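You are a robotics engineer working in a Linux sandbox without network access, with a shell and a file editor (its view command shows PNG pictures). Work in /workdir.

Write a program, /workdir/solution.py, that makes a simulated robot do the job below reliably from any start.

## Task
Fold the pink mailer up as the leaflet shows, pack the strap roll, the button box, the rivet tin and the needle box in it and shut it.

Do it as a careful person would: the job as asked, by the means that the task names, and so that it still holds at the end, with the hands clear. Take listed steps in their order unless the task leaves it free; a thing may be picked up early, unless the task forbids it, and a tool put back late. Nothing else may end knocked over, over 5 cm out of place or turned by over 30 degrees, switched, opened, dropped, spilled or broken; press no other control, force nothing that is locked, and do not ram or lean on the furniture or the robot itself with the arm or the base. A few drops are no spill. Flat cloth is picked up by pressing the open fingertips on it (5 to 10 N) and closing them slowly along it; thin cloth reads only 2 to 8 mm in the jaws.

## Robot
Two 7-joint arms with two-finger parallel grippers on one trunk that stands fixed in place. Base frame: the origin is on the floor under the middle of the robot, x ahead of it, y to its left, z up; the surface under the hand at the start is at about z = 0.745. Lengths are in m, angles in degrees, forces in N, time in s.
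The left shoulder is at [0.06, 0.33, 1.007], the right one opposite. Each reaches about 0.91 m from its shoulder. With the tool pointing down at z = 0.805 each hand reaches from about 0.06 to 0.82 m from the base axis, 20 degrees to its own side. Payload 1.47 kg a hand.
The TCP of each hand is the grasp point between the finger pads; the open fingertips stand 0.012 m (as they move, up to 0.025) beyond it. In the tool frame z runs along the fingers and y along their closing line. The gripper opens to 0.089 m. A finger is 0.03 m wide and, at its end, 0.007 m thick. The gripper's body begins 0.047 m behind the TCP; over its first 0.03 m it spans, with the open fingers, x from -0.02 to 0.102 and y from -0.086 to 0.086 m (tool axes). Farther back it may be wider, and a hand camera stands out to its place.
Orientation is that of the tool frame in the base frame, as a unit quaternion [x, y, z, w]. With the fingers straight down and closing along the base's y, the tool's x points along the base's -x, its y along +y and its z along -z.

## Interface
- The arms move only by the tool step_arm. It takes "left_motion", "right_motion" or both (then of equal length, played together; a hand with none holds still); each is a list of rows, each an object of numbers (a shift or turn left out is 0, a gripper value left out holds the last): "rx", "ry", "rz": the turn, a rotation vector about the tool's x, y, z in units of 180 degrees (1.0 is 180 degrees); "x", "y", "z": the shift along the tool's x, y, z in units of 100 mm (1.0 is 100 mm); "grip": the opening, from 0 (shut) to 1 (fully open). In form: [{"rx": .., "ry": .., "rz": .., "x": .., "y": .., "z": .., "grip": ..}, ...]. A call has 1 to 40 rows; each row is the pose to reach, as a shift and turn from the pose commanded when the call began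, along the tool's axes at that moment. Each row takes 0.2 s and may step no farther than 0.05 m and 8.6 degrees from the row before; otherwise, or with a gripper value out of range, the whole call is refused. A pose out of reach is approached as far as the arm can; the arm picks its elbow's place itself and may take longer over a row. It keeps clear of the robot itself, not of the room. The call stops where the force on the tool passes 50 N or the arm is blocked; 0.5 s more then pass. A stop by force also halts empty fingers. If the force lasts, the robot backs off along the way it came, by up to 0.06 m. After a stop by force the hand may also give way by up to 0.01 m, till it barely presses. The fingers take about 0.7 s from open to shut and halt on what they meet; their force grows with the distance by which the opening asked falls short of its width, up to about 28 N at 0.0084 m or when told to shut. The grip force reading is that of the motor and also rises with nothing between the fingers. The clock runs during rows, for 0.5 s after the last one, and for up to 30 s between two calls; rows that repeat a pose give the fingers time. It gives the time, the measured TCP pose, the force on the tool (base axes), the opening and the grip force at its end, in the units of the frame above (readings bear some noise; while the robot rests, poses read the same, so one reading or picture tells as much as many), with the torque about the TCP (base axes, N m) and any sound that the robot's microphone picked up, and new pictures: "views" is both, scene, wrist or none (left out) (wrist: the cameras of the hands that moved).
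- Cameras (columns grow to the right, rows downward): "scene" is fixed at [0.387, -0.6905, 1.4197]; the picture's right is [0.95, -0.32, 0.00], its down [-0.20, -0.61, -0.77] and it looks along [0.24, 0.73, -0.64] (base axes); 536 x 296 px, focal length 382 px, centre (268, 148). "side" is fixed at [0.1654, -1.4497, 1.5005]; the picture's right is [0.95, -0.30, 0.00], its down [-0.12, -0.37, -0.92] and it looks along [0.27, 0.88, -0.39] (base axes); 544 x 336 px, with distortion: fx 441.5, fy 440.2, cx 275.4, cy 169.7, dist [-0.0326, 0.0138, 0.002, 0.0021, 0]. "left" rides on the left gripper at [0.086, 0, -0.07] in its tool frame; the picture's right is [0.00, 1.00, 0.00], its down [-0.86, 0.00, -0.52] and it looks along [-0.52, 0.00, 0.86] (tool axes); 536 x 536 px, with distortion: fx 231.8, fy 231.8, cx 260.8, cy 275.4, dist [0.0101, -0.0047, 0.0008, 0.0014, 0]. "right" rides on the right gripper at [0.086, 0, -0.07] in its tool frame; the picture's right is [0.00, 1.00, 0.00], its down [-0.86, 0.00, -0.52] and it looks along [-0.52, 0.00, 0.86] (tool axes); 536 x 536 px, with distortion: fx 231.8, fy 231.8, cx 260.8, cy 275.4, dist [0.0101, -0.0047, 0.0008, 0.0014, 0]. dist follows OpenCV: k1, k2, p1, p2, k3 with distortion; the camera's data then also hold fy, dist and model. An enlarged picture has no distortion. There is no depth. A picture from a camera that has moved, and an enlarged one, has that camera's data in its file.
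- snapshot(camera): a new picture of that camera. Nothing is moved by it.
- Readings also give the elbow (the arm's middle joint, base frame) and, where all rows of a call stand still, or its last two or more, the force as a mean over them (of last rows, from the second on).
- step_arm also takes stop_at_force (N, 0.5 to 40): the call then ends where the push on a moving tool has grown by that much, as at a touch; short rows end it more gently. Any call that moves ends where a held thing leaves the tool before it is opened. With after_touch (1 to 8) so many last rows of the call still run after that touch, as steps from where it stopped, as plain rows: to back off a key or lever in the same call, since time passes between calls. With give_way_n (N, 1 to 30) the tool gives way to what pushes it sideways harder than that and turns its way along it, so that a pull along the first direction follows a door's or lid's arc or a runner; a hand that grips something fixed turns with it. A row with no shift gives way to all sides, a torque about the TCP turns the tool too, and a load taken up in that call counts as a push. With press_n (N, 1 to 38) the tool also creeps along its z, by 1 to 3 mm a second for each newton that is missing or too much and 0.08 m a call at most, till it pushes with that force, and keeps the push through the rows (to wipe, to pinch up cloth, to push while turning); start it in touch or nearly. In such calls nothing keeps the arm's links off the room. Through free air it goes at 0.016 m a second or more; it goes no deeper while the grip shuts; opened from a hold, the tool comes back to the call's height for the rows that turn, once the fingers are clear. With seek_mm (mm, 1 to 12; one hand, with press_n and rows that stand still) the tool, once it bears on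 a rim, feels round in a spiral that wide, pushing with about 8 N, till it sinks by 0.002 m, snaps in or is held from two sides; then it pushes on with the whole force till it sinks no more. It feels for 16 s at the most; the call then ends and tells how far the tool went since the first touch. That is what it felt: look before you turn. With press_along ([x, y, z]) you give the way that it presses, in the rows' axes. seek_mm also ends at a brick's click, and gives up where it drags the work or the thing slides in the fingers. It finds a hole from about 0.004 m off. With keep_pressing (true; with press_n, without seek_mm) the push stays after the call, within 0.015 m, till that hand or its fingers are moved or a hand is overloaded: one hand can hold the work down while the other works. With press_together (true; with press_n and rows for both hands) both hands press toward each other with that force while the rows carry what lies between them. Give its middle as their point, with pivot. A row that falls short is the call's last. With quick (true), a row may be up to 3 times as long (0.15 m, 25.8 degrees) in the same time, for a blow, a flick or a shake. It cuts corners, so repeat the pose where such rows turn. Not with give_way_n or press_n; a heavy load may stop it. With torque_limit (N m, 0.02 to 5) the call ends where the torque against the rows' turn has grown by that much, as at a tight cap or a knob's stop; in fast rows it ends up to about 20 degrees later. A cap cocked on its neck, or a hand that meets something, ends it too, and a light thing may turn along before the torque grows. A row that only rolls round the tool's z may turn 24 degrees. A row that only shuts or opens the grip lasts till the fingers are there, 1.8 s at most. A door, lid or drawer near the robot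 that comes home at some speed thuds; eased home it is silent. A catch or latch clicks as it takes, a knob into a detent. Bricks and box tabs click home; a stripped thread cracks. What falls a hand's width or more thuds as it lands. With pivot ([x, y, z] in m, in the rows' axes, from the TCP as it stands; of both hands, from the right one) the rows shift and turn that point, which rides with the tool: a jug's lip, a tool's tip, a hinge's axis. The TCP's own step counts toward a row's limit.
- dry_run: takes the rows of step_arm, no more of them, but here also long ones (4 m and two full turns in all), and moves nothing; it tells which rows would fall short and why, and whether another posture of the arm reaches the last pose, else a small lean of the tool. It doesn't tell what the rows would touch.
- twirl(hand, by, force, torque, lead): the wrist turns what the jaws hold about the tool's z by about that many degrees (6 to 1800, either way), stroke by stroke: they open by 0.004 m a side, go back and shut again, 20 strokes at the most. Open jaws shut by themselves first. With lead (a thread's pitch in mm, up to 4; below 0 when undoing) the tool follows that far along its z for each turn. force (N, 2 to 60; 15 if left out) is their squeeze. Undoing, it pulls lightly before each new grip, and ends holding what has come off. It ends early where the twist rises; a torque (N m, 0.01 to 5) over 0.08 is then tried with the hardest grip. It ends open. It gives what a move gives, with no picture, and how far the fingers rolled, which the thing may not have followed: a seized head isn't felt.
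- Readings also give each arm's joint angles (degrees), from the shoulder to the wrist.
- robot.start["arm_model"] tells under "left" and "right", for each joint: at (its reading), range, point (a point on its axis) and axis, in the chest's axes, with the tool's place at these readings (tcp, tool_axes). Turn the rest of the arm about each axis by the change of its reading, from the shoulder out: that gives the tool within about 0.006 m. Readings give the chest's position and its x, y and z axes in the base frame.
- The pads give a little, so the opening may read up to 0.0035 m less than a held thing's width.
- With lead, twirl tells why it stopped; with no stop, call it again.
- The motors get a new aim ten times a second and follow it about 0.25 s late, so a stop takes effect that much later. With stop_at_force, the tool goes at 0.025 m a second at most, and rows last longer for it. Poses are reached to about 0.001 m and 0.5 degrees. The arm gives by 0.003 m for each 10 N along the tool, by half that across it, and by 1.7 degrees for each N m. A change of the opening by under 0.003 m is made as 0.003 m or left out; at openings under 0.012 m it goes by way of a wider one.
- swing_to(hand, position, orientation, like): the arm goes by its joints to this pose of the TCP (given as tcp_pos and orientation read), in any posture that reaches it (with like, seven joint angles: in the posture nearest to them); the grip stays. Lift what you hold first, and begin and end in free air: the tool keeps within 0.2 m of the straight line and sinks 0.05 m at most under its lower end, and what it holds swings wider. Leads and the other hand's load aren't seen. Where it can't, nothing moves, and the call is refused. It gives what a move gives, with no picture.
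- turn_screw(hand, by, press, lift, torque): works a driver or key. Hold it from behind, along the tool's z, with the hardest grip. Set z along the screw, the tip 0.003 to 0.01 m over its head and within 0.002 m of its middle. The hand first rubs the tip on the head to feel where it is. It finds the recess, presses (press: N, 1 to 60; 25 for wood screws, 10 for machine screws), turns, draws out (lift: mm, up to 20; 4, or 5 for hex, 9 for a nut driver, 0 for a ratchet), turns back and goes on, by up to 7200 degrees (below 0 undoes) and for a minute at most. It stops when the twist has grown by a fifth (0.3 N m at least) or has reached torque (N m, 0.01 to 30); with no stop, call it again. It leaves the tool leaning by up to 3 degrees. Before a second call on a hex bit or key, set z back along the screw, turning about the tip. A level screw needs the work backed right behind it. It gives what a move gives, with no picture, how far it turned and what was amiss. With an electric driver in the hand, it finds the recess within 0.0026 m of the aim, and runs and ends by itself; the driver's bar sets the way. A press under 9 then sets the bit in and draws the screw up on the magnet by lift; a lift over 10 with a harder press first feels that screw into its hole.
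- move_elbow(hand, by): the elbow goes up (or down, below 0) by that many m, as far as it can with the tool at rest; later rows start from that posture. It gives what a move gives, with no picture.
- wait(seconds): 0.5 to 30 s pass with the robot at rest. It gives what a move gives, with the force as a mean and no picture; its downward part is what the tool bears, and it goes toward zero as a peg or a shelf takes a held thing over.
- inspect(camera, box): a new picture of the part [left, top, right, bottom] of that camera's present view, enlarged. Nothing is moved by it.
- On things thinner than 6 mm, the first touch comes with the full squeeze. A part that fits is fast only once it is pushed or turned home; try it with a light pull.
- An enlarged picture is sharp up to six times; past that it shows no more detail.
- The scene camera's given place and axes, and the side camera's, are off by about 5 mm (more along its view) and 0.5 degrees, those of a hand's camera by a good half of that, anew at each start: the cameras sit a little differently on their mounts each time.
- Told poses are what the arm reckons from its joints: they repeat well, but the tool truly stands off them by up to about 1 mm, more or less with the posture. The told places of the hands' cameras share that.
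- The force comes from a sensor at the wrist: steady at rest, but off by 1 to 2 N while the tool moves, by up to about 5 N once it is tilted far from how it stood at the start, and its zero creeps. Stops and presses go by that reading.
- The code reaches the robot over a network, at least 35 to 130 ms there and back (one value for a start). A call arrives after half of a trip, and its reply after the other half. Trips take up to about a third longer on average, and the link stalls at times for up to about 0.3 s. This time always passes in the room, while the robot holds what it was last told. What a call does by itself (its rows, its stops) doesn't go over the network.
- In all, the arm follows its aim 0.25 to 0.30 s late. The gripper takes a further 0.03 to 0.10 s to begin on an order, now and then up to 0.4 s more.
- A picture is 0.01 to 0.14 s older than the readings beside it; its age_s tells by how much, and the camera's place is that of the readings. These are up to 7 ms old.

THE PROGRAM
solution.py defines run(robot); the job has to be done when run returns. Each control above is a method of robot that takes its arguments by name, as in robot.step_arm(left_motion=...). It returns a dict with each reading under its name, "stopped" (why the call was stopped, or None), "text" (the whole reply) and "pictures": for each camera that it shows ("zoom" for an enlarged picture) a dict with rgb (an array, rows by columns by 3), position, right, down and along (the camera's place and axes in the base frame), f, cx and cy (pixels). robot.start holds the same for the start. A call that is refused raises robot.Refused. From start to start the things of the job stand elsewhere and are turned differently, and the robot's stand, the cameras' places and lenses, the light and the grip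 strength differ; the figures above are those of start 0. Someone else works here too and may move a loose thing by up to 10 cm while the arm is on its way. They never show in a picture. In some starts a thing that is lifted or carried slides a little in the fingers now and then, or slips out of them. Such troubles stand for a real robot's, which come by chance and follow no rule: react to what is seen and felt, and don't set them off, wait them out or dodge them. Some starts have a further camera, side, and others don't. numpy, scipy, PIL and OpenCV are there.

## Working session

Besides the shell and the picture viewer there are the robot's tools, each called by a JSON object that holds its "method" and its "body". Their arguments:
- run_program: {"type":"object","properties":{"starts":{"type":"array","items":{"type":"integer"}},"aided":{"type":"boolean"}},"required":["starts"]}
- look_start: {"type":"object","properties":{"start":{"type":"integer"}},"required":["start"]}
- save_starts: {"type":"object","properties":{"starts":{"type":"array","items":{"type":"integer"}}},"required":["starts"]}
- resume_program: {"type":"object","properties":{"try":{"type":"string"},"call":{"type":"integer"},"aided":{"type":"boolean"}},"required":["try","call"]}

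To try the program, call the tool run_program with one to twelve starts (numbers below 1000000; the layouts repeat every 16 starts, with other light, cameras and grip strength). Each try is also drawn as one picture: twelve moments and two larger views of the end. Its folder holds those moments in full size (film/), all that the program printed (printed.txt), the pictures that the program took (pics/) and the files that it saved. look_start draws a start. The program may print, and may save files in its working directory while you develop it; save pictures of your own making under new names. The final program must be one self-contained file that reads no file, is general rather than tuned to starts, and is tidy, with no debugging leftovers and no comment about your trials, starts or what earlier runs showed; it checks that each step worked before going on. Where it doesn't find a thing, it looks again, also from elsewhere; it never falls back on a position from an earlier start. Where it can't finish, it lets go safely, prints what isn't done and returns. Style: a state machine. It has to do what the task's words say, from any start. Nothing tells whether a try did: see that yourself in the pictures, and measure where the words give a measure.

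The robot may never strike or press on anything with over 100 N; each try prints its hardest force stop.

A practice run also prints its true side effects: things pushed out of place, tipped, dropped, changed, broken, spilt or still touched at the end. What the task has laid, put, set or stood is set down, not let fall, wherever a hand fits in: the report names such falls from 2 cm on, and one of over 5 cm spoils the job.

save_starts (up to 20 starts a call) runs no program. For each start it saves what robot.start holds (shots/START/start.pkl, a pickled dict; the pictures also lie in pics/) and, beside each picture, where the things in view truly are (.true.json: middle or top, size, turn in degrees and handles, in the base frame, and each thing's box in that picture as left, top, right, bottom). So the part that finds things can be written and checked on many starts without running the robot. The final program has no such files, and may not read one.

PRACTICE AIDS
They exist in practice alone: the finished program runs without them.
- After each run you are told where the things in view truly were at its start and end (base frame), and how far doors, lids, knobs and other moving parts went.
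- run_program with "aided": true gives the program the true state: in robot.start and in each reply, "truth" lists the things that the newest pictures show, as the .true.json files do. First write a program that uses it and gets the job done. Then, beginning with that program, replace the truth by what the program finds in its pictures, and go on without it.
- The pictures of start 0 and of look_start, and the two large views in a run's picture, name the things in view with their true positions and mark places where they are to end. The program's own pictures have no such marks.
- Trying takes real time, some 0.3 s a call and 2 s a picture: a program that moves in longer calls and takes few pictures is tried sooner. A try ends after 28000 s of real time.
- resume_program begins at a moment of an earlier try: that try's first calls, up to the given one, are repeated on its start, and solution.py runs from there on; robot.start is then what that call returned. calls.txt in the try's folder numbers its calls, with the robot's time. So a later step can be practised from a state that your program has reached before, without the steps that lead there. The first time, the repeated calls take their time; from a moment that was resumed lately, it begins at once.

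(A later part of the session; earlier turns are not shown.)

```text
truly, parts that move: pink mailer right inner wall turns from 90 (shut) to 0 (open) degrees: 0 at the start, 0 to 108.4 on the way, 87.3 at the end; pink mailer right wall top turns from 90 (shut) to 0 (open) degrees: 0 at the start, 0 to 98.1 on the way, 92 at the end; pink mailer left front ear turns from 90 (shut) to 0 (open) degrees: -0 at the start, -0.1 to 170.4 on the way, 89.5 at the end; pink mailer right outer wall turns from 90 (shut) to 0 (open) degrees: 0 at the start, 0 to 90.4 on the way, 89.6 at the end; pink mailer right back ear turns from 90 (shut) to 0 (open) degrees: 0 at the start, -23.9 to 154.2 on the way, 89.6 at the end; pink mailer left wall top turns from 90 (shut) to 0 (open) degrees: 0 at the start, 0 to 99.4 on the way, 89.6 at the end; pink mailer left outer wall turns from 90 (shut) to 0 (open) degrees: 0 at the start, -0.1 to 90.5 on the way, 89.6 at the end; pink mailer left inner wall turns from 90 (shut) to 0 (open) degrees: 0 at the start, 0 to 109.4 on the way, 89.8 at the end
The mailer is folded, packed and shut.

start 12: the program ran to its end; ended at 611 s after 325 calls; force stops 0; side effects: none; picture: runs/061_start12/film.png
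truly, at the start (base frame, m): pink mailer middle [0.487, 0.047, 0.746], turned -76.0 degrees; strap roll middle [0.541, 0.429, 0.76], turned -83.0 degrees; pink mailer inside top [0.491, 0.048, 0.748], turned -76.0 degrees; button box middle [0.451, 0.422, 0.759], turned -88.0 degrees; rivet tin middle [0.551, -0.266, 0.759], turned -74.0 degrees; needle box middle [0.463, -0.287, 0.758], turned -80.0 degrees; pink mailer right front ear middle [0.427, -0.094, 0.746], turned to -0.0 degrees (shut 90.0, open 0.0); pink mailer right outer wall middle [0.518, -0.08, 0.746], turned to 0.0 degrees (shut 90.0, open 0.0); pink mailer right wall top middle [0.526, -0.113, 0.746], turned to 0.0 degrees (shut 90.0, open 0.0); pink mailer right inner wall middle [0.534, -0.147, 0.746], turned to 0.0 degrees (shut 90.0, open 0.0); pink mailer front wall middle [0.397, 0.025, 0.746], turned to 0.0 degrees (shut 90.0, open 0.0); pink mailer left inner wall middle [0.44, 0.24, 0.746], turned to 0.0 degrees (shut 90.0, open 0.0); pink mailer right back ear middle [0.605, -0.05, 0.746], turned to 0.0 degrees (shut 90.0, open 0.0); pink mailer left wall top middle [0.448, 0.207, 0.746], turned to 0.0 degrees (shut 90.0, open 0.0); notions tray middle [0.507, -0.277, 0.75], turned -77.0 degrees; pink mailer left outer wall middle [0.456, 0.173, 0.746], turned to 0.0 degrees (shut 90.0, open 0.0)
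truly, at the end (base frame, m): pink mailer middle [0.48, 0.086, 0.746], turned -91.0 degrees; strap roll middle [0.509, 0.122, 0.758], turned -123.0 degrees; pink mailer inside top [0.484, 0.086, 0.748], turned -91.0 degrees; button box middle [0.457, 0.125, 0.757], turned 87.0 degrees; rivet tin middle [0.51, 0.051, 0.757], turned -36.0 degrees; needle box middle [0.465, 0.051, 0.756], turned -91.0 degrees; pink mailer left wall top middle [0.482, 0.181, 0.809], turned to 90.6 degrees (shut 90.0, open 0.0); pink mailer right wall top middle [0.478, -0.009, 0.809], turned to 90.8 degrees (shut 90.0, open 0.0); pink mailer right front ear middle [0.444, -0.009, 0.777], turned to 89.5 degrees (shut 90.0, open 0.0); pink mailer left front ear middle [0.448, 0.182, 0.777], turned to 89.5 degrees (shut 90.0, open 0.0); pink mailer left outer wall middle [0.482, 0.184, 0.778], turned to 89.6 degrees (shut 90.0, open 0.0); pink mailer right outer wall middle [0.478, -0.013, 0.778], turned to 89.6 degrees (shut 90.0, open 0.0); pink mailer left lid wing middle [0.482, 0.171, 0.784], turned to 95.1 degrees (shut 90.0, open 0.0); pink mailer left inner wall middle [0.482, 0.177, 0.778], turned to 88.8 degrees (shut 90.0, open 0.0); pink mailer right lid wing middle [0.479, 0.001, 0.784], turned to 95.1 degrees (shut 90.0, open 0.0); pink mailer right inner wall middle [0.478, -0.006, 0.778], turned to 88.5 degrees (shut 90.0, open 0.0)
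truly, parts that move: pink mailer right front ear turns from 90 (shut) to 0 (open) degrees: -0 at the start, -0 to 172 on the way, 89.5 at the end; pink mailer right outer wall turns from 90 (shut) to 0 (open) degrees: 0 at the start, 0 to 90.4 on the way, 89.6 at the end; pink mailer right wall top turns from 90 (shut) to 0 (open) degrees: 0 at the start, 0 to 99.1 on the way, 90.8 at the end; pink mailer right inner wall turns from 90 (shut) to 0 (open) degrees: 0 at the start, 0 to 108.1 on the way, 88.5 at the end; pink mailer front wall turns from 90 (shut) to 0 (open) degrees: 0 at the start, 0 to 134 on the way, 89.3 at the end; pink mailer left inner wall turns from 90 (shut) to 0 (open) degrees: 0 at the start, 0 to 108 on the way, 88.8 at the end; pink mailer right back ear turns from 90 (shut) to 0 (open) degrees: 0 at the start, -11.3 to 155.9 on the way, 89.6 at the end; pink mailer left wall top turns from 90 (shut) to 0 (open) degrees: 0 at the start, 0 to 92.6 on the way, 90.6 at the end
548 shut TROUBLE the lid does not stay shut
The mailer is folded, packed and shut.

start 30: the program ran to its end; ended at 548 s after 304 calls; force stops 0; side effects: none; picture: runs/061_start30/film.png
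truly, at the start (base frame, m): pink mailer middle [0.564, 0.084, 0.746], turned -67.0 degrees; strap roll middle [0.64, 0.409, 0.76], turned -82.0 degrees; pink mailer inside top [0.567, 0.086, 0.748], turned -67.0 degrees; button box middle [0.55, 0.4, 0.759], turned -87.0 degrees; rivet tin middle [0.636, -0.301, 0.759], turned -104.0 degrees; needle box middle [0.549, -0.275, 0.758], turned -109.0 degrees; pink mailer right front ear middle [0.526, -0.064, 0.746], turned to -0.0 degrees (shut 90.0, open 0.0); pink mailer left front ear middle [0.432, 0.162, 0.746], turned to -0.0 degrees (shut 90.0, open 0.0); pink mailer left wall top middle [0.5, 0.236, 0.746], turned to 0.0 degrees (shut 90.0, open 0.0); pink mailer left inner wall middle [0.487, 0.268, 0.746], turned to 0.0 degrees (shut 90.0, open 0.0); pink mailer left outer wall middle [0.514, 0.204, 0.746], turned to 0.0 degrees (shut 90.0, open 0.0); pink mailer front wall middle [0.478, 0.048, 0.746], turned to 0.0 degrees (shut 90.0, open 0.0); pink mailer right outer wall middle [0.614, -0.036, 0.746], turned to 0.0 degrees (shut 90.0, open 0.0); pink mailer right wall top middle [0.627, -0.068, 0.746], turned to 0.0 degrees (shut 90.0, open 0.0); pink mailer right inner wall middle [0.64, -0.1, 0.746], turned to 0.0 degrees (shut 90.0, open 0.0); pink mailer left back ear middle [0.601, 0.232, 0.746], turned to 0.0 degrees (shut 90.0, open 0.0)
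truly, at the end (base frame, m): pink mailer middle [0.481, 0.066, 0.746], turned -96.0 degrees; strap roll middle [0.515, 0.101, 0.758], turned -128.0 degrees; pink mailer inside top [0.485, 0.066, 0.748], turned -96.0 degrees; button box middle [0.459, 0.106, 0.757], turned 83.0 degrees; rivet tin middle [0.51, 0.031, 0.757], turned -70.0 degrees; needle box middle [0.463, 0.033, 0.756], turned -96.0 degrees; pink mailer left wall top middle [0.492, 0.161, 0.81], turned to 88.3 degrees (shut 90.0, open 0.0); pink mailer right wall top middle [0.471, -0.029, 0.809], turned to 92.5 degrees (shut 90.0, open 0.0); pink mailer right front ear middle [0.437, -0.025, 0.777], turned to 89.5 degrees (shut 90.0, open 0.0); pink mailer left front ear middle [0.458, 0.164, 0.777], turned to 89.5 degrees (shut 90.0, open 0.0); pink mailer left outer wall middle [0.493, 0.164, 0.778], turned to 89.6 degrees (shut 90.0, open 0.0); pink mailer right outer wall middle [0.47, -0.032, 0.778], turned to 89.6 degrees (shut 90.0, open 0.0); pink mailer left inner wall middle [0.492, 0.157, 0.779], turned to 91.1 degrees (shut 90.0, open 0.0); pink mailer left lid wing middle [0.491, 0.15, 0.784], turned to 95.9 degrees (shut 90.0, open 0.0); pink mailer right lid wing middle [0.472, -0.018, 0.784], turned to 97.3 degrees (shut 90.0, open 0.0); pink mailer right inner wall middle [0.471, -0.025, 0.778], turned to 86.9 degrees (shut 90.0, open 0.0)
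truly, parts that move: pink mailer right front ear turns from 90 (shut) to 0 (open) degrees: -0 at the start, -0.1 to 168.2 on the way, 89.5 at the end; pink mailer left front ear turns from 90 (shut) to 0 (open) degrees: -0 at the start, -0.1 to 167 on the way, 89.5 at the end; pink mailer left wall top turns from 90 (shut) to 0 (open) degrees: 0 at the start, 0 to 90 on the way, 88.3 at the end; pink mailer left inner wall turns from 90 (shut) to 0 (open) degrees: 0 at the start, 0 to 110.2 on the way, 91.1 at the end; pink mailer left outer wall turns from 90 (shut) to 0 (open) degrees: 0 at the start, 0 to 90.4 on the way, 89.6 at the end; pink mailer front wall turns from 90 (shut) to 0 (open) degrees: 0 at the start, 0 to 134.2 on the way, 89.2 at the end; pink mailer right outer wall turns from 90 (shut) to 0 (open) degrees: 0 at the start, 0 to 90.4 on the way, 89.6 at the end; pink mailer right wall top turns from 90 (shut) to 0 (open) degrees: 0 at the start, 0 to 99.3 on the way, 92.5 at the end
The mailer is folded, packed and shut.

start 16: the program ran to its end; ended at 690 s after 400 calls; force stops 0; side effects: none; picture: runs/061_start16/film.png
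truly, at the start (base frame, m): pink mailer middle [0.556, 0.065, 0.746], turned -90.0 degrees; strap roll middle [0.654, 0.399, 0.76], turned -93.0 degrees; pink mailer inside top [0.56, 0.065, 0.748], turned -90.0 degrees; button box middle [0.565, 0.408, 0.759], turned -99.0 degrees; rivet tin middle [0.653, -0.275, 0.759], turned -88.0 degrees; needle box middle [0.563, -0.274, 0.758], turned -93.0 degrees; pink mailer right wall top middle [0.556, -0.1, 0.746], turned to 0.0 degrees (shut 90.0, open 0.0); pink mailer right inner wall middle [0.555, -0.134, 0.746], turned to 0.0 degrees (shut 90.0, open 0.0); pink mailer right front ear middle [0.464, -0.057, 0.746], turned to -0.0 degrees (shut 90.0, open 0.0); pink mailer right outer wall middle [0.556, -0.065, 0.746], turned to 0.0 degrees (shut 90.0, open 0.0); pink mailer left front ear middle [0.464, 0.188, 0.746], turned to -0.0 degrees (shut 90.0, open 0.0); pink mailer right back ear middle [0.647, -0.057, 0.746], turned to 0.0 degrees (shut 90.0, open 0.0); pink mailer front wall middle [0.463, 0.065, 0.746], turned to 0.0 degrees (shut 90.0, open 0.0); pink mailer left outer wall middle [0.556, 0.195, 0.746], turned to 0.0 degrees (shut 90.0, open 0.0); notions tray middle [0.608, -0.274, 0.75], turned -90.0 degrees; pink mailer left wall top middle [0.556, 0.23, 0.746], turned to 0.0 degrees (shut 90.0, open 0.0)
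truly, at the end (base frame, m): pink mailer middle [0.488, 0.067, 0.746], turned -96.0 degrees; strap roll middle [0.518, 0.095, 0.758], turned -139.0 degrees; pink mailer inside top [0.491, 0.066, 0.748], turned -96.0 degrees; button box middle [0.466, 0.105, 0.757], turned 84.0 degrees; rivet tin middle [0.516, 0.029, 0.757], turned -52.0 degrees; needle box middle [0.468, 0.033, 0.756], turned -96.0 degrees; pink mailer left lid wing middle [0.505, 0.15, 0.849], turned to 94.7 degrees (shut 90.0, open 0.0); pink mailer right lid wing middle [0.487, -0.019, 0.849], turned to 95.4 degrees (shut 90.0, open 0.0); pink mailer left wall top middle [0.497, 0.161, 0.809], turned to 92.6 degrees (shut 90.0, open 0.0); pink mailer right wall top middle [0.478, -0.028, 0.809], turned to 92.9 degrees (shut 90.0, open 0.0); pink mailer left front ear middle [0.463, 0.165, 0.777], turned to 89.5 degrees (shut 90.0, open 0.0); pink mailer right front ear middle [0.444, -0.024, 0.777], turned to 89.5 degrees (shut 90.0, open 0.0); pink mailer left outer wall middle [0.498, 0.165, 0.778], turned to 89.6 degrees (shut 90.0, open 0.0); pink mailer right outer wall middle [0.477, -0.031, 0.778], turned to 89.6 degrees (shut 90.0, open 0.0); pink mailer left inner wall middle [0.497, 0.158, 0.778], turned to 86.7 degrees (shut 90.0, open 0.0); pink mailer right inner wall middle [0.478, -0.024, 0.778], turned to 86.4 degrees (shut 90.0, open 0.0)
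truly, parts that move: pink mailer right wall top turns from 90 (shut) to 0 (open) degrees: 0 at the start, 0 to 98.2 on the way, 92.9 at the end; pink mailer right inner wall turns from 90 (shut) to 0 (open) degrees: 0 at the start, 0 to 108.8 on the way, 86.4 at the end; pink mailer right front ear turns from 90 (shut) to 0 (open) degrees: -0 at the start, -0.2 to 170.7 on the way, 89.5 at the end; pink mailer right outer wall turns from 90 (shut) to 0 (open) degrees: 0 at the start, -0.1 to 90.5 on the way, 89.6 at the end; pink mailer left front ear turns from 90 (shut) to 0 (open) degrees: -0 at the start, -0.1 to 167 on the way, 89.5 at the end; pink mailer right back ear turns from 90 (shut) to 0 (open) degrees: 0 at the start, -10.7 to 155.5 on the way, 89.6 at the end; pink mailer front wall turns from 90 (shut) to 0 (open) degrees: 0 at the start, 0 to 134.2 on the way, 89.4 at the end; pink mailer left outer wall turns from 90 (shut) to 0 (open) degrees: 0 at the start, 0 to 90.4 on the way, 89.6 at the end
328 fetch TROUBLE a finger came down on something beside the button box
570 tuck TROUBLE the tuck flap is not creased
596 tuck TROUBLE the tuck flap is not between the pads
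623 tuck TROUBLE the tuck flap is not between the pads
649 tuck TROUBLE the tuck flap is not between the pads
675 tuck TROUBLE the tuck flap is not between the pads
Not done: folding the tuck flap; shutting the lid.

start 21: the program ran to its end; ended at 173 s after 143 calls; force stops 0; side effects: none; picture: runs/061_start21/film.png
truly, at the start (base frame, m): pink mailer middle [0.588, 0.014, 0.746], turned -92.0 degrees; strap roll middle [0.653, 0.358, 0.76], turned -108.0 degrees; pink mailer inside top [0.592, 0.014, 0.748], turned -92.0 degrees; button box middle [0.569, 0.39, 0.759], turned -113.0 degrees; rivet tin middle [0.634, -0.345, 0.759], turned -98.0 degrees; needle box middle [0.546, -0.328, 0.758], turned -104.0 degrees; pink mailer left front ear middle [0.501, 0.139, 0.746], turned to -0.0 degrees (shut 90.0, open 0.0); pink mailer left inner wall middle [0.595, 0.213, 0.746], turned to 0.0 degrees (shut 90.0, open 0.0); pink mailer left wall top middle [0.594, 0.178, 0.746], turned to 0.0 degrees (shut 90.0, open 0.0); pink mailer left outer wall middle [0.592, 0.144, 0.746], turned to 0.0 degrees (shut 90.0, open 0.0); pink mailer right front ear middle [0.492, -0.105, 0.746], turned to -0.0 degrees (shut 90.0, open 0.0); pink mailer front wall middle [0.495, 0.017, 0.746], turned to 0.0 degrees (shut 90.0, open 0.0); trim tray middle [0.611, 0.374, 0.75], turned -110.0 degrees; pink mailer right wall top middle [0.582, -0.151, 0.746], turned to 0.0 degrees (shut 90.0, open 0.0); pink mailer right outer wall middle [0.583, -0.116, 0.746], turned to 0.0 degrees (shut 90.0, open 0.0); pink mailer right inner wall middle [0.581, -0.185, 0.746], turned to 0.0 degrees (shut 90.0, open 0.0)
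truly, at the end (base frame, m): pink mailer middle [0.58, 0.01, 0.747], turned -92.0 degrees; strap roll middle [0.653, 0.358, 0.76], turned -108.0 degrees; pink mailer inside top [0.584, 0.01, 0.748], turned -92.0 degrees; button box middle [0.569, 0.39, 0.759], turned -113.0 degrees; rivet tin middle [0.634, -0.345, 0.759], turned -98.0 degrees; needle box middle [0.546, -0.328, 0.758], turned -104.0 degrees; pink mailer right inner wall middle [0.574, -0.189, 0.747], turned to -0.0 degrees (shut 90.0, open 0.0); pink mailer left inner wall middle [0.587, 0.209, 0.747], turned to -0.0 degrees (shut 90.0, open 0.0); pink mailer right wall top middle [0.575, -0.154, 0.747], turned to -0.0 degrees (shut 90.0, open 0.0); pink mailer left wall top middle [0.586, 0.175, 0.747], turned to -0.0 degrees (shut 90.0, open 0.0); notions tray middle [0.59, -0.337, 0.75], turned -101.0 degrees; trim tray middle [0.611, 0.374, 0.75], turned -110.0 degrees; pink mailer right outer wall middle [0.576, -0.12, 0.747], turned to 0.0 degrees (shut 90.0, open 0.0); pink mailer right front ear middle [0.485, -0.109, 0.747], turned to 0.0 degrees (shut 90.0, open 0.0); pink mailer left outer wall middle [0.585, 0.14, 0.747], turned to 0.1 degrees (shut 90.0, open 0.0); pink mailer left front ear middle [0.493, 0.136, 0.747], turned to 0.0 degrees (shut 90.0, open 0.0)
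truly, parts that move: pink mailer left front ear turns from 90 (shut) to 0 (open) degrees: -0 at the start, -0 to -0 on the way, 0 at the end; pink mailer left inner wall turns from 90 (shut) to 0 (open) degrees: 0 at the start, 0 to 0 on the way, -0 at the end; pink mailer left wall top turns from 90 (shut) to 0 (open) degrees: 0 at the start, 0 to 0 on the way, -0 at the end; pink mailer left outer wall turns from 90 (shut) to 0 (open) degrees: 0 at the start, 0 to 0.1 on the way, 0.1 at the end; pink mailer right front ear turns from 90 (shut) to 0 (open) degrees: -0 at the start, -0 to -0 on the way, 0 at the end; pink mailer front wall turns from 90 (shut) to 0 (open) degrees: 0 at the start, 0 to 0.1 on the way, 0.1 at the end; pink mailer right wall top turns from 90 (shut) to 0 (open) degrees: 0 at the start, 0 to 0 on the way, -0 at the end; pink mailer right outer wall turns from 90 (shut) to 0 (open) degrees: 0 at the start, 0 to 0 on the way, 0 at the end
25 front_wall TROUBLE the mailer does not look as it should
62 front_wall TROUBLE the front wall is not between the pads
75 recover TROUBLE the mailer does not look as it should
99 place TROUBLE the front wall is not between the pads
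120 place TROUBLE the front wall is not between the pads
131 recover TROUBLE the mailer does not look as it should
146 recover TROUBLE the mailer does not look as it should
160 recover TROUBLE the mailer does not look as it should
Not done: creasing the front wall; raising the back wall; turning the ears in; raising the side flaps; rolling the side walls over; packing the button box, needle box, strap roll, rivet tin; checking the contents; folding the lid's wings; folding the tuck flap; shutting the lid.

start 22: the program ran to its end; ended at 571 s after 298 calls; force stops 0; side effects: none; picture: runs/061_start22/film.png
truly, at the start (base frame, m): pink mailer middle [0.579, -0.148, 0.746], turned -99.0 degrees; strap roll middle [0.643, 0.185, 0.76], turned -94.0 degrees; pink mailer inside top [0.583, -0.148, 0.748], turned -99.0 degrees; button box middle [0.554, 0.195, 0.759], turned -100.0 degrees; rivet tin middle [0.635, -0.505, 0.759], turned -113.0 degrees; needle box middle [0.555, -0.466, 0.758], turned -119.0 degrees; pink mailer left front ear middle [0.508, -0.012, 0.746], turned to -0.0 degrees (shut 90.0, open 0.0); pink mailer left wall top middle [0.605, 0.015, 0.746], turned to 0.0 degrees (shut 90.0, open 0.0); pink mailer left inner wall middle [0.61, 0.049, 0.746], turned to 0.0 degrees (shut 90.0, open 0.0); pink mailer left outer wall middle [0.599, -0.019, 0.746], turned to 0.0 degrees (shut 90.0, open 0.0); pink mailer front wall middle [0.487, -0.133, 0.746], turned to 0.0 degrees (shut 90.0, open 0.0); trim tray middle [0.598, 0.19, 0.75], turned -97.0 degrees; pink mailer left back ear middle [0.689, -0.041, 0.746], turned to 0.0 degrees (shut 90.0, open 0.0); pink mailer right front ear middle [0.469, -0.254,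 0.746], turned to -0.0 degrees (shut 90.0, open 0.0); pink mailer back wall middle [0.671, -0.162, 0.746], turned to -0.0 degrees (shut 90.0, open 0.0); pink mailer right outer wall middle [0.558, -0.276, 0.746], turned to 0.0 degrees (shut 90.0, open 0.0)
truly, at the end (base frame, m): pink mailer middle [0.475, -0.14, 0.746], turned -85.0 degrees; strap roll middle [0.502, -0.098, 0.758], turned -132.0 degrees; pink mailer inside top [0.479, -0.14, 0.748], turned -85.0 degrees; button box middle [0.447, -0.106, 0.757], turned 94.0 degrees; rivet tin middle [0.51, -0.171, 0.757], turned -67.0 degrees; needle box middle [0.462, -0.177, 0.756], turned -84.0 degrees; pink mailer left wall top middle [0.467, -0.045, 0.809], turned to 91.2 degrees (shut 90.0, open 0.0); pink mailer right wall top middle [0.482, -0.235, 0.81], turned to 88.6 degrees (shut 90.0, open 0.0); pink mailer left front ear middle [0.433, -0.048, 0.777], turned to 89.5 degrees (shut 90.0, open 0.0); pink mailer right front ear middle [0.448, -0.237, 0.777], turned to 89.5 degrees (shut 90.0, open 0.0); pink mailer left outer wall middle [0.467, -0.042, 0.778], turned to 89.6 degrees (shut 90.0, open 0.0); pink mailer right outer wall middle [0.482, -0.238, 0.778], turned to 89.6 degrees (shut 90.0, open 0.0); pink mailer left inner wall middle [0.467, -0.049, 0.778], turned to 88.1 degrees (shut 90.0, open 0.0); pink mailer left lid wing middle [0.468, -0.056, 0.784], turned to 97.4 degrees (shut 90.0, open 0.0); pink mailer right inner wall middle [0.482, -0.231, 0.779], turned to 90.7 degrees (shut 90.0, open 0.0); pink mailer right lid wing middle [0.482, -0.224, 0.784], turned to 96.6 degrees (shut 90.0, open 0.0)
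truly, parts that move: pink mailer left front ear turns from 90 (shut) to 0 (open) degrees: -0 at the start, -0.1 to 165.5 on the way, 89.5 at the end; pink mailer left wall top turns from 90 (shut) to 0 (open) degrees: 0 at the start, 0 to 98.7 on the way, 91.2 at the end; pink mailer left inner wall turns from 90 (shut) to 0 (open) degrees: 0 at the start, 0 to 109.2 on the way, 88.1 at the end; pink mailer left outer wall turns from 90 (shut) to 0 (open) degrees: 0 at the start, -0.2 to 90.5 on the way, 89.6 at the end; pink mailer front wall turns from 90 (shut) to 0 (open) degrees: 0 at the start, 0 to 134.1 on the way, 89.2 at the end; pink mailer left back ear turns from 90 (shut) to 0 (open) degrees: 0 at the start, -11.2 to 157.5 on the way, 89.6 at the end; pink mailer right front ear turns from 90 (shut) to 0 (open) degrees: -0 at the start, -0.1 to 166.3 on the way, 89.5 at the end; pink mailer back wall turns from 90 (shut) to 0 (open) degrees: -0 at the start, -0 to 146.3 on the way, 91.2 at the end
The mailer is folded, packed and shut.

start 25: the program ran to its end; ended at 258 s after 177 calls; force stops 0; side effects: none; picture: runs/061_start25/film.png
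truly, at the start (base frame, m): pink mailer middle [0.522, 0.032, 0.746], turned -119.0 degrees; strap roll middle [0.614, 0.369, 0.76], turned -83.0 degrees; pink mailer inside top [0.526, 0.03, 0.748], turned -119.0 degrees; button box middle [0.525, 0.363, 0.759], turned -88.0 degrees; rivet tin middle [0.596, -0.335, 0.759], turned -94.0 degrees; needle box middle [0.507, -0.325, 0.758], turned -99.0 degrees; notions tray middle [0.551, -0.33, 0.75], turned -96.0 degrees; pink mailer right lid wing middle [0.631, -0.155, 0.746], turned to 0.0 degrees (shut 90.0, open 0.0); pink mailer right back ear middle [0.543, -0.119, 0.746], turned to 0.0 degrees (shut 90.0, open 0.0); pink mailer right inner wall middle [0.425, -0.142, 0.746], turned to 0.0 degrees (shut 90.0, open 0.0); pink mailer right wall top middle [0.442, -0.112, 0.746], turned to 0.0 degrees (shut 90.0, open 0.0); pink mailer right outer wall middle [0.459, -0.081, 0.746], turned to 0.0 degrees (shut 90.0, open 0.0); pink mailer left front ear middle [0.502, 0.184, 0.746], turned to -0.0 degrees (shut 90.0, open 0.0); pink mailer front wall middle [0.442, 0.078, 0.746], turned to 0.0 degrees (shut 90.0, open 0.0); pink mailer lid middle [0.684, -0.058, 0.746], turned to -0.0 degrees (shut 90.0, open 0.0); pink mailer back wall middle [0.604, -0.013, 0.746], turned to -0.0 degrees (shut 90.0, open 0.0)
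truly, at the end (base frame, m): pink mailer middle [0.638, -0.028, 0.747], turned -122.0 degrees; strap roll middle [0.614, 0.369, 0.76], turned -83.0 degrees; pink mailer inside top [0.641, -0.03, 0.748], turned -122.0 degrees; button box middle [0.525, 0.363, 0.759], turned -88.0 degrees; rivet tin middle [0.596, -0.335, 0.759], turned -94.0 degrees; needle box middle [0.507, -0.325, 0.758], turned -99.0 degrees; pink mailer left inner wall middle [0.744, 0.141, 0.747], turned to -0.0 degrees (shut 90.0, open 0.0); pink mailer right inner wall middle [0.532, -0.197, 0.747], turned to -0.0 degrees (shut 90.0, open 0.0); pink mailer left wall top middle [0.726, 0.112, 0.747], turned to 0.0 degrees (shut 90.0, open 0.0); pink mailer right wall top middle [0.551, -0.168, 0.746], turned to 0.0 degrees (shut 90.0, open 0.0); pink mailer left front ear middle [0.625, 0.125, 0.747], turned to 0.0 degrees (shut 90.0, open 0.0); pink mailer right front ear middle [0.495, -0.083, 0.747], turned to 0.0 degrees (shut 90.0, open 0.0); pink mailer left outer wall middle [0.707, 0.082, 0.747], turned to 0.0 degrees (shut 90.0, open 0.0); pink mailer right outer wall middle [0.569, -0.138, 0.746], turned to -0.0 degrees (shut 90.0, open 0.0); notions tray middle [0.551, -0.33, 0.75], turned -96.0 degrees; trim tray middle [0.57, 0.366, 0.75], turned -86.0 degrees
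truly, parts that move: pink mailer right lid wing turns from 90 (shut) to 0 (open) degrees: 0 at the start, 0 to 0 on the way, 0 at the end; pink mailer right back ear turns from 90 (shut) to 0 (open) degrees: 0 at the start, 0 to 0 on the way, 0 at the end; pink mailer right inner wall turns from 90 (shut) to 0 (open) degrees: 0 at the start, 0 to 0 on the way, -0 at the end; pink mailer right wall top turns from 90 (shut) to 0 (open) degrees: 0 at the start, 0 to 0 on the way, 0 at the end; pink mailer right outer wall turns from 90 (shut) to 0 (open) degrees: 0 at the start, 0 to 0.1 on the way, -0 at the end; pink mailer left front ear turns from 90 (shut) to 0 (open) degrees: -0 at the start, -0 to -0 on the way, 0 at the end; pink mailer front wall turns from 90 (shut) to 0 (open) degrees: 0 at the start, 0 to 3.8 on the way, 0 at the end; pink mailer lid turns from 90 (shut) to 0 (open) degrees: -0 at the start, -0 to -0 on the way, 0 at the end
43 front_wall TROUBLE the front wall's edge was not felt
97 front_wall TROUBLE the front wall's edge was not felt
144 front_wall TROUBLE the front wall's edge was not felt
194 front_wall TROUBLE the front wall's edge was not felt
245 front_wall TROUBLE the front wall's edge was not felt
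Not done: raising the front wall; creasing the front wall; raising the back wall; turning the ears in; raising the side flaps; rolling the side walls over; packing the button box, needle box, strap roll, rivet tin; checking the contents; folding the lid's wings; folding the tuck flap; shutting the lid.

start 26: the program ran to its end; ended at 680 s after 401 calls; force stops 0; side effects: none; picture: runs/061_start26/film.png
truly, at the start (base frame, m): pink mailer middle [0.395, 0.012, 0.746], turned -97.0 degrees; strap roll middle [0.51, 0.338, 0.76], turned -92.0 degrees; pink mailer inside top [0.399, 0.011, 0.748], turned -97.0 degrees; button box middle [0.421, 0.345, 0.759], turned -97.0 degrees; rivet tin middle [0.495, -0.32, 0.759], turned -92.0 degrees; needle box middle [0.406, -0.312, 0.758], turned -97.0 degrees; pink mailer right back ear middle [0.47, -0.121, 0.746], turned to 0.0 degrees (shut 90.0, open 0.0); pink mailer right wall top middle [0.374, -0.152, 0.746], turned to 0.0 degrees (shut 90.0, open 0.0); pink mailer right outer wall middle [0.378, -0.117, 0.746], turned to 0.0 degrees (shut 90.0, open 0.0); pink mailer right inner wall middle [0.37, -0.186, 0.746], turned to 0.0 degrees (shut 90.0, open 0.0); pink mailer left inner wall middle [0.42, 0.209, 0.746], turned to 0.0 degrees (shut 90.0, open 0.0); pink mailer left wall top middle [0.416, 0.175, 0.746], turned to 0.0 degrees (shut 90.0, open 0.0); pink mailer left outer wall middle [0.412, 0.141, 0.746], turned to 0.0 degrees (shut 90.0, open 0.0); pink mailer right lid wing middle [0.565, -0.121, 0.746], turned to 0.0 degrees (shut 90.0, open 0.0); pink mailer left front ear middle [0.32, 0.145, 0.746], turned to -0.0 degrees (shut 90.0, open 0.0); pink mailer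 back wall middle [0.487, 0.0, 0.746], turned to -0.0 degrees (shut 90.0, open 0.0)
truly, at the end (base frame, m): pink mailer middle [0.457, 0.01, 0.746], turned -83.0 degrees; strap roll middle [0.483, 0.045, 0.758], turned -127.0 degrees; pink mailer inside top [0.461, 0.01, 0.748], turned -83.0 degrees; button box middle [0.432, 0.043, 0.757], turned 96.0 degrees; rivet tin middle [0.488, -0.02, 0.757], turned -42.0 degrees; needle box middle [0.445, -0.026, 0.756], turned -83.0 degrees; pink mailer right wall top middle [0.468, -0.085, 0.809], turned to 91.6 degrees (shut 90.0, open 0.0); pink mailer left wall top middle [0.445, 0.104, 0.809], turned to 91.8 degrees (shut 90.0, open 0.0); pink mailer right front ear middle [0.434, -0.089, 0.777], turned to 89.5 degrees (shut 90.0, open 0.0); pink mailer left front ear middle [0.411, 0.1, 0.777], turned to 89.5 degrees (shut 90.0, open 0.0); notions tray middle [0.451, -0.316, 0.75], turned -95.0 degrees; pink mailer right outer wall middle [0.468, -0.088, 0.778], turned to 89.6 degrees (shut 90.0, open 0.0); pink mailer left outer wall middle [0.445, 0.107, 0.778], turned to 89.6 degrees (shut 90.0, open 0.0); pink mailer right lid wing middle [0.467, -0.074, 0.784], turned to 97.1 degrees (shut 90.0, open 0.0); pink mailer right inner wall middle [0.467, -0.081, 0.778], turned to 87.8 degrees (shut 90.0, open 0.0); pink mailer left lid wing middle [0.447, 0.094, 0.784], turned to 95.5 degrees (shut 90.0, open 0.0)
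truly, parts that move: pink mailer right back ear turns from 90 (shut) to 0 (open) degrees: 0 at the start, -23.5 to 154.3 on the way, 89.6 at the end; pink mailer right wall top turns from 90 (shut) to 0 (open) degrees: 0 at the start, 0 to 95.3 on the way, 91.6 at the end; pink mailer right outer wall turns from 90 (shut) to 0 (open) degrees: 0 at the start, 0 to 90.4 on the way, 89.6 at the end; pink mailer right inner wall turns from 90 (shut) to 0 (open) degrees: 0 at the start, 0 to 109.3 on the way, 87.8 at the end; pink mailer left inner wall turns from 90 (shut) to 0 (open) degrees: 0 at the start, 0 to 108.8 on the way, 87.6 at the end; pink mailer left wall top turns from 90 (shut) to 0 (open) degrees: 0 at the start, 0 to 99.4 on the way, 91.8 at the end; pink mailer left outer wall turns from 90 (shut) to 0 (open) degrees: 0 at the start, 0 to 90.4 on the way, 89.6 at the end; pink mailer right lid wing turns from 90 (shut) to 0 (open) degrees: 0 at the start, 0 to 169.3 on the way, 97.1 at the end
64 front_wall TROUBLE the front wall keeps slipping off the finger
134 front_wall TROUBLE the front wall keeps slipping off the finger
The mailer is folded, packed and shut.

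start 29: the program ran to its end; ended at 606 s after 334 calls; force stops 0; side effects: none; picture: runs/061_start29/film.png
truly, at the start (base frame, m): pink mailer middle [0.485, -0.081, 0.746], turned -71.0 degrees; strap roll middle [0.596, 0.268, 0.76], turned -99.0 degrees; pink mailer inside top [0.489, -0.08, 0.748], turned -71.0 degrees; button box middle [0.508, 0.286, 0.759], turned -104.0 degrees; rivet tin middle [0.603, -0.405, 0.759], turned -77.0 degrees; needle box middle [0.514, -0.422, 0.758], turned -82.0 degrees; pink mailer left wall top middle [0.431, 0.075, 0.746], turned to 0.0 degrees (shut 90.0, open 0.0); pink mailer left outer wall middle [0.443, 0.042, 0.746], turned to 0.0 degrees (shut 90.0, open 0.0); pink mailer left inner wall middle [0.42, 0.107, 0.746], turned to 0.0 degrees (shut 90.0, open 0.0); pink mailer left back ear middle [0.532, 0.065, 0.746], turned to 0.0 degrees (shut 90.0, open 0.0); pink mailer left front ear middle [0.359, 0.005, 0.746], turned to -0.0 degrees (shut 90.0, open 0.0); pink mailer right inner wall middle [0.551, -0.269, 0.746], turned to 0.0 degrees (shut 90.0, open 0.0); pink mailer right front ear middle [0.439, -0.227, 0.746], turned to -0.0 degrees (shut 90.0, open 0.0); pink mailer left lid wing middle [0.624, 0.084, 0.746], turned to 0.0 degrees (shut 90.0, open 0.0); pink mailer back wall middle [0.573, -0.05, 0.746], turned to -0.0 degrees (shut 90.0, open 0.0); pink mailer right wall top middle [0.54, -0.237, 0.746], turned to 0.0 degrees (shut 90.0, open 0.0)
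truly, at the end (base frame, m): pink mailer middle [0.467, -0.072, 0.746], turned -86.0 degrees; strap roll middle [0.494, -0.031, 0.758], turned -134.0 degrees; pink mailer inside top [0.471, -0.071, 0.748], turned -86.0 degrees; button box middle [0.441, -0.035, 0.757], turned 93.0 degrees; rivet tin middle [0.502, -0.102, 0.757], turned -32.0 degrees; needle box middle [0.453, -0.108, 0.756], turned -86.0 degrees; pink mailer left wall top middle [0.46, 0.023, 0.809], turned to 90.6 degrees (shut 90.0, open 0.0); pink mailer right wall top middle [0.474, -0.167, 0.81], turned to 88.4 degrees (shut 90.0, open 0.0); pink mailer left front ear middle [0.426, 0.021, 0.777], turned to 89.5 degrees (shut 90.0, open 0.0); pink mailer right front ear middle [0.44, -0.169, 0.777], turned to 89.5 degrees (shut 90.0, open 0.0); pink mailer left outer wall middle [0.46, 0.027, 0.778], turned to 89.6 degrees (shut 90.0, open 0.0); pink mailer right outer wall middle [0.475, -0.17, 0.778], turned to 89.6 degrees (shut 90.0, open 0.0); pink mailer left inner wall middle [0.46, 0.019, 0.778], turned to 88.8 degrees (shut 90.0, open 0.0); pink mailer left lid wing middle [0.461, 0.012, 0.784], turned to 97.9 degrees (shut 90.0, open 0.0); pink mailer right inner wall middle [0.474, -0.163, 0.779], turned to 91.0 degrees (shut 90.0, open 0.0); pink mailer right lid wing middle [0.474, -0.156, 0.784], turned to 96.9 degrees (shut 90.0, open 0.0)
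truly, parts that move: pink mailer left wall top turns from 90 (shut) to 0 (open) degrees: 0 at the start, 0 to 99.4 on the way, 90.6 at the end; pink mailer left outer wall turns from 90 (shut) to 0 (open) degrees: 0 at the start, 0 to 90.5 on the way, 89.6 at the end; pink mailer left inner wall turns from 90 (shut) to 0 (open) degrees: 0 at the start, 0 to 109.5 on the way, 88.8 at the end; pink mailer left back ear turns from 90 (shut) to 0 (open) degrees: 0 at the start, -9.1 to 155.5 on the way, 89.6 at the end; pink mailer left front ear turns from 90 (shut) to 0 (open) degrees: -0 at the start, -0.1 to 168.4 on the way, 89.5 at the end; pink mailer right inner wall turns from 90 (shut) to 0 (open) degrees: 0 at the start, 0 to 109.2 on the way, 91 at the end; pink mailer right front ear turns from 90 (shut) to 0 (open) degrees: -0 at the start, -0.1 to 168.6 on the way, 89.5 at the end; pink mailer left lid wing turns from 90 (shut) to 0 (open) degrees: 0 at the start, 0 to 169.4 on the way, 97.9 at the end
498 wings TROUBLE a wing is not folded
The mailer is folded, packed and shut.

start 31: the program ran to its end; ended at 483 s after 278 calls; force stops 0; side effects: none; picture: runs/061_start31/film.png
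truly, at the start (base frame, m): pink mailer middle [0.553, 0.03, 0.746], turned -82.0 degrees; strap roll middle [0.673, 0.367, 0.76], turned -111.0 degrees; pink mailer inside top [0.557, 0.031, 0.748], turned -82.0 degrees; button box middle [0.591, 0.404, 0.759], turned -116.0 degrees; rivet tin middle [0.658, -0.337, 0.759], turned -89.0 degrees; needle box middle [0.568, -0.335, 0.758], turned -94.0 degrees; pink mailer left inner wall middle [0.524, 0.227, 0.746], turned to 0.0 degrees (shut 90.0, open 0.0); pink mailer left wall top middle [0.529, 0.193, 0.746], turned to 0.0 degrees (shut 90.0, open 0.0); pink mailer left outer wall middle [0.534, 0.159, 0.746], turned to 0.0 degrees (shut 90.0, open 0.0); pink mailer left front ear middle [0.444, 0.138, 0.746], turned to -0.0 degrees (shut 90.0, open 0.0); pink mailer left back ear middle [0.626, 0.164, 0.746], turned to 0.0 degrees (shut 90.0, open 0.0); trim tray middle [0.632, 0.385, 0.75], turned -114.0 degrees; pink mailer front wall middle [0.461, 0.016, 0.746], turned to 0.0 degrees (shut 90.0, open 0.0); pink mailer left lid wing middle [0.72, 0.166, 0.746], turned to 0.0 degrees (shut 90.0, open 0.0); pink mailer back wall middle [0.645, 0.043, 0.746], turned to -0.0 degrees (shut 90.0, open 0.0); pink mailer lid middle [0.735, 0.057, 0.746], turned to -0.0 degrees (shut 90.0, open 0.0)
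truly, at the end (base frame, m): pink mailer middle [0.487, -0.014, 0.746], turned -88.0 degrees; strap roll middle [0.673, 0.367, 0.76], turned -111.0 degrees; pink mailer inside top [0.491, -0.014, 0.748], turned -88.0 degrees; button box middle [0.591, 0.404, 0.759], turned -116.0 degrees; rivet tin middle [0.658, -0.337, 0.759], turned -89.0 degrees; needle box middle [0.568, -0.335, 0.758], turned -94.0 degrees; pink mailer left inner wall middle [0.48, 0.159, 0.814], turned to 1.1 degrees (shut 90.0, open 0.0); pink mailer right inner wall middle [0.494, -0.176, 0.798], turned to 68.5 degrees (shut 90.0, open 0.0); pink mailer left wall top middle [0.481, 0.134, 0.79], turned to 1.0 degrees (shut 90.0, open 0.0); pink mailer right lid wing middle [0.567, -0.121, 0.87], turned to 1.4 degrees (shut 90.0, open 0.0); pink mailer right wall top middle [0.494, -0.176, 0.766], turned to 9.7 degrees (shut 90.0, open 0.0); pink mailer left lid wing middle [0.558, 0.099, 0.87], turned to 0.1 degrees (shut 90.0, open 0.0); pink mailer right front ear middle [0.444, -0.129, 0.781], turned to 48.6 degrees (shut 90.0, open 0.0); pink mailer left front ear middle [0.441, 0.079, 0.782], turned to 89.0 degrees (shut 90.0, open 0.0); pink mailer left outer wall middle [0.482, 0.108, 0.767], turned to 41.0 degrees (shut 90.0, open 0.0); pink mailer right outer wall middle [0.493, -0.143, 0.755], turned to 16.5 degrees (shut 90.0, open 0.0)
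truly, parts that move: pink mailer left inner wall turns from 90 (shut) to 0 (open) degrees: 0 at the start, 0 to 1.4 on the way, 1.1 at the end; pink mailer left wall top turns from 90 (shut) to 0 (open) degrees: 0 at the start, 0 to 1.6 on the way, 1 at the end; pink mailer left outer wall turns from 90 (shut) to 0 (open) degrees: 0 at the start, 0 to 43.3 on the way, 41 at the end; pink mailer left front ear turns from 90 (shut) to 0 (open) degrees: -0 at the start, -0 to 165.4 on the way, 89 at the end; pink mailer left back ear turns from 90 (shut) to 0 (open) degrees: 0 at the start, -10.8 to 160.1 on the way, 86 at the end; pink mailer front wall turns from 90 (shut) to 0 (open) degrees: 0 at the start, 0 to 134 on the way, 76.8 at the end; pink mailer left lid wing turns from 90 (shut) to 0 (open) degrees: 0 at the start, 0 to 0.1 on the way, 0.1 at the end; pink mailer back wall turns from 90 (shut) to 0 (open) degrees: -0 at the start, -0.2 to 146.2 on the way, 83 at the end
270 sides TROUBLE the tabs of a side wall do not click in
316 sides TROUBLE a side wall can't be squeezed shut
361 sides TROUBLE a side wall can't be squeezed shut
422 sides TROUBLE the tabs of a side wall do not click in
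470 sides TROUBLE a side wall can't be squeezed shut
   SHORT right hand out of reach, approached as far as the arm can: row 1 (row 1: the arm can't take that pose from this posture; short by 0.0 m and 3.0 degrees) [array([  1.,  10.,  35., 142.,  47.,  18., -97.]), array([ 25.,  10.,   6., 141., -18.,  17.,  45.])] [array([0. , 0.3, 0.5]), array([-0.1, -0.5, -0.3])]
Not done: rolling the side walls over; packing the button box, needle box, strap roll, rivet tin; checking the contents; folding the lid's wings; folding the tuck flap; shutting the lid.
```

```bash
cd /workdir; for s in 1 2 8 12 30 16 21 22 25 26 29 31; do r=runs/061_start$s; echo -n "$s: "; awk '/== place/{exit} {print}' $r/log.txt | grep -E "level|edge|TROUBLE" | sed -E 's/\|.*//; s/ +/ /g; s/TROUBLE.*/T/' | head -12 | tr '\n' ';' | cut -c1-520; echo; done
```

```text
1: 20 level -0.3 ;29 edge [ 2.6 -0.2 -1.2][-11.6 -0.1 3.4] ;40 T;63 level -0.6 ;

2: 22 level -0.1 ;31 edge [ 2.5 0.3 -1.5][-12.1 -0.8 6. ] ;39 edge [11.1 -0.3 -0.2][-4.7 -0.5 5.9] ;39 T;65 level -0.5 ;74 edge [ 2.5 -0.2 -1.8][-11.4 2.5 6.5] ;82 edge [12. -0.6 -0.9][-5. -0. 7.] ;82 T;106 level -0.1 ;116 edge [ 2.4 -0.4 -1.6][-12.1 0.9 5.3] ;

8: 21 level 0.1 ;31 edge [ 3.1 -1.5 -1.4][-11.7 0.2 4.5] ;

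12: 20 level 0.1 ;30 edge [ 4.7 1. -1.3][-11.5 -2. 4.6] ;

30: 20 level -0.7 ;30 edge [ 3.5 -0.6 -2.2][-12.4 -1.7 5.1] ;

16: 21 level -0.3 ;31 edge [ 3.8 0. -1.6][-10.9 -4.2 4.5] ;

21: 25 T;48 level -0.3 ;62 T;75 T;

22: 22 level 0.4 ;32 edge [ 3.6 -1.2 -1.2][-11.9 2.8 3.4] ;

25: 24 level 0.2 ;34 edge [ 1.7 0.6 -1.3][-11.2 0.2 4.7] ;43 edge [14.7 0.3 -0.5][-4.8 0.8 4.9] ;43 T;70 level 0.1 ;80 edge [ 1. 0. -1.1][-11.3 -0.1 4.9] ;89 edge [11.1 0.5 -0.4][-5.3 0.6 6.9] ;97 edge [ 9.9 0.2 -0.5][-4.9 0. 5.2] ;97 T;122 level 0.3 ;132 edge [ 2. 0.2 -1.2][-12. -0.1 4.6] ;144 edge [12.6 0.1 -0.2][-4.8 0.4 5.4] ;

26: 21 level -1.0 ;30 edge [ 2.2 0.9 -1.5][-10.1 -2. 3.9] ;38 edge [10.6 -0.4 -1.5][-6.8 0.6 6.3] ;46 edge [ 6.9 -0.4 -1.7][-8.3 0.8 7.8] ;53 edge [ 8.5 0.4 -1.8][-7.7 0.9 7.7] ;61 edge [-1.9 -0. -1.1][-11.1 1.6 10.5] ;64 T;90 level -0.6 ;99 edge [ 3.4 1. -1.9][-12.3 2.8 6.5] ;108 edge [10.3 0. -1.1][-5.1 0.3 7.5] ;116 edge [ 9.9 -1.4 -1.5][-7.8 0.7 7.8] ;123 edge [ 7.9 -1.4 -0.6][-9.4 2.2 8.1] ;

29: 25 level -0.3 ;34 edge [ 3.5 0.1 -1.1][-11.2 1.9 1.7] ;

31: 27 level 0.1 ;36 edge [ 2.8 0.7 -1.3][-11.7 1.2 3.8] ;
```

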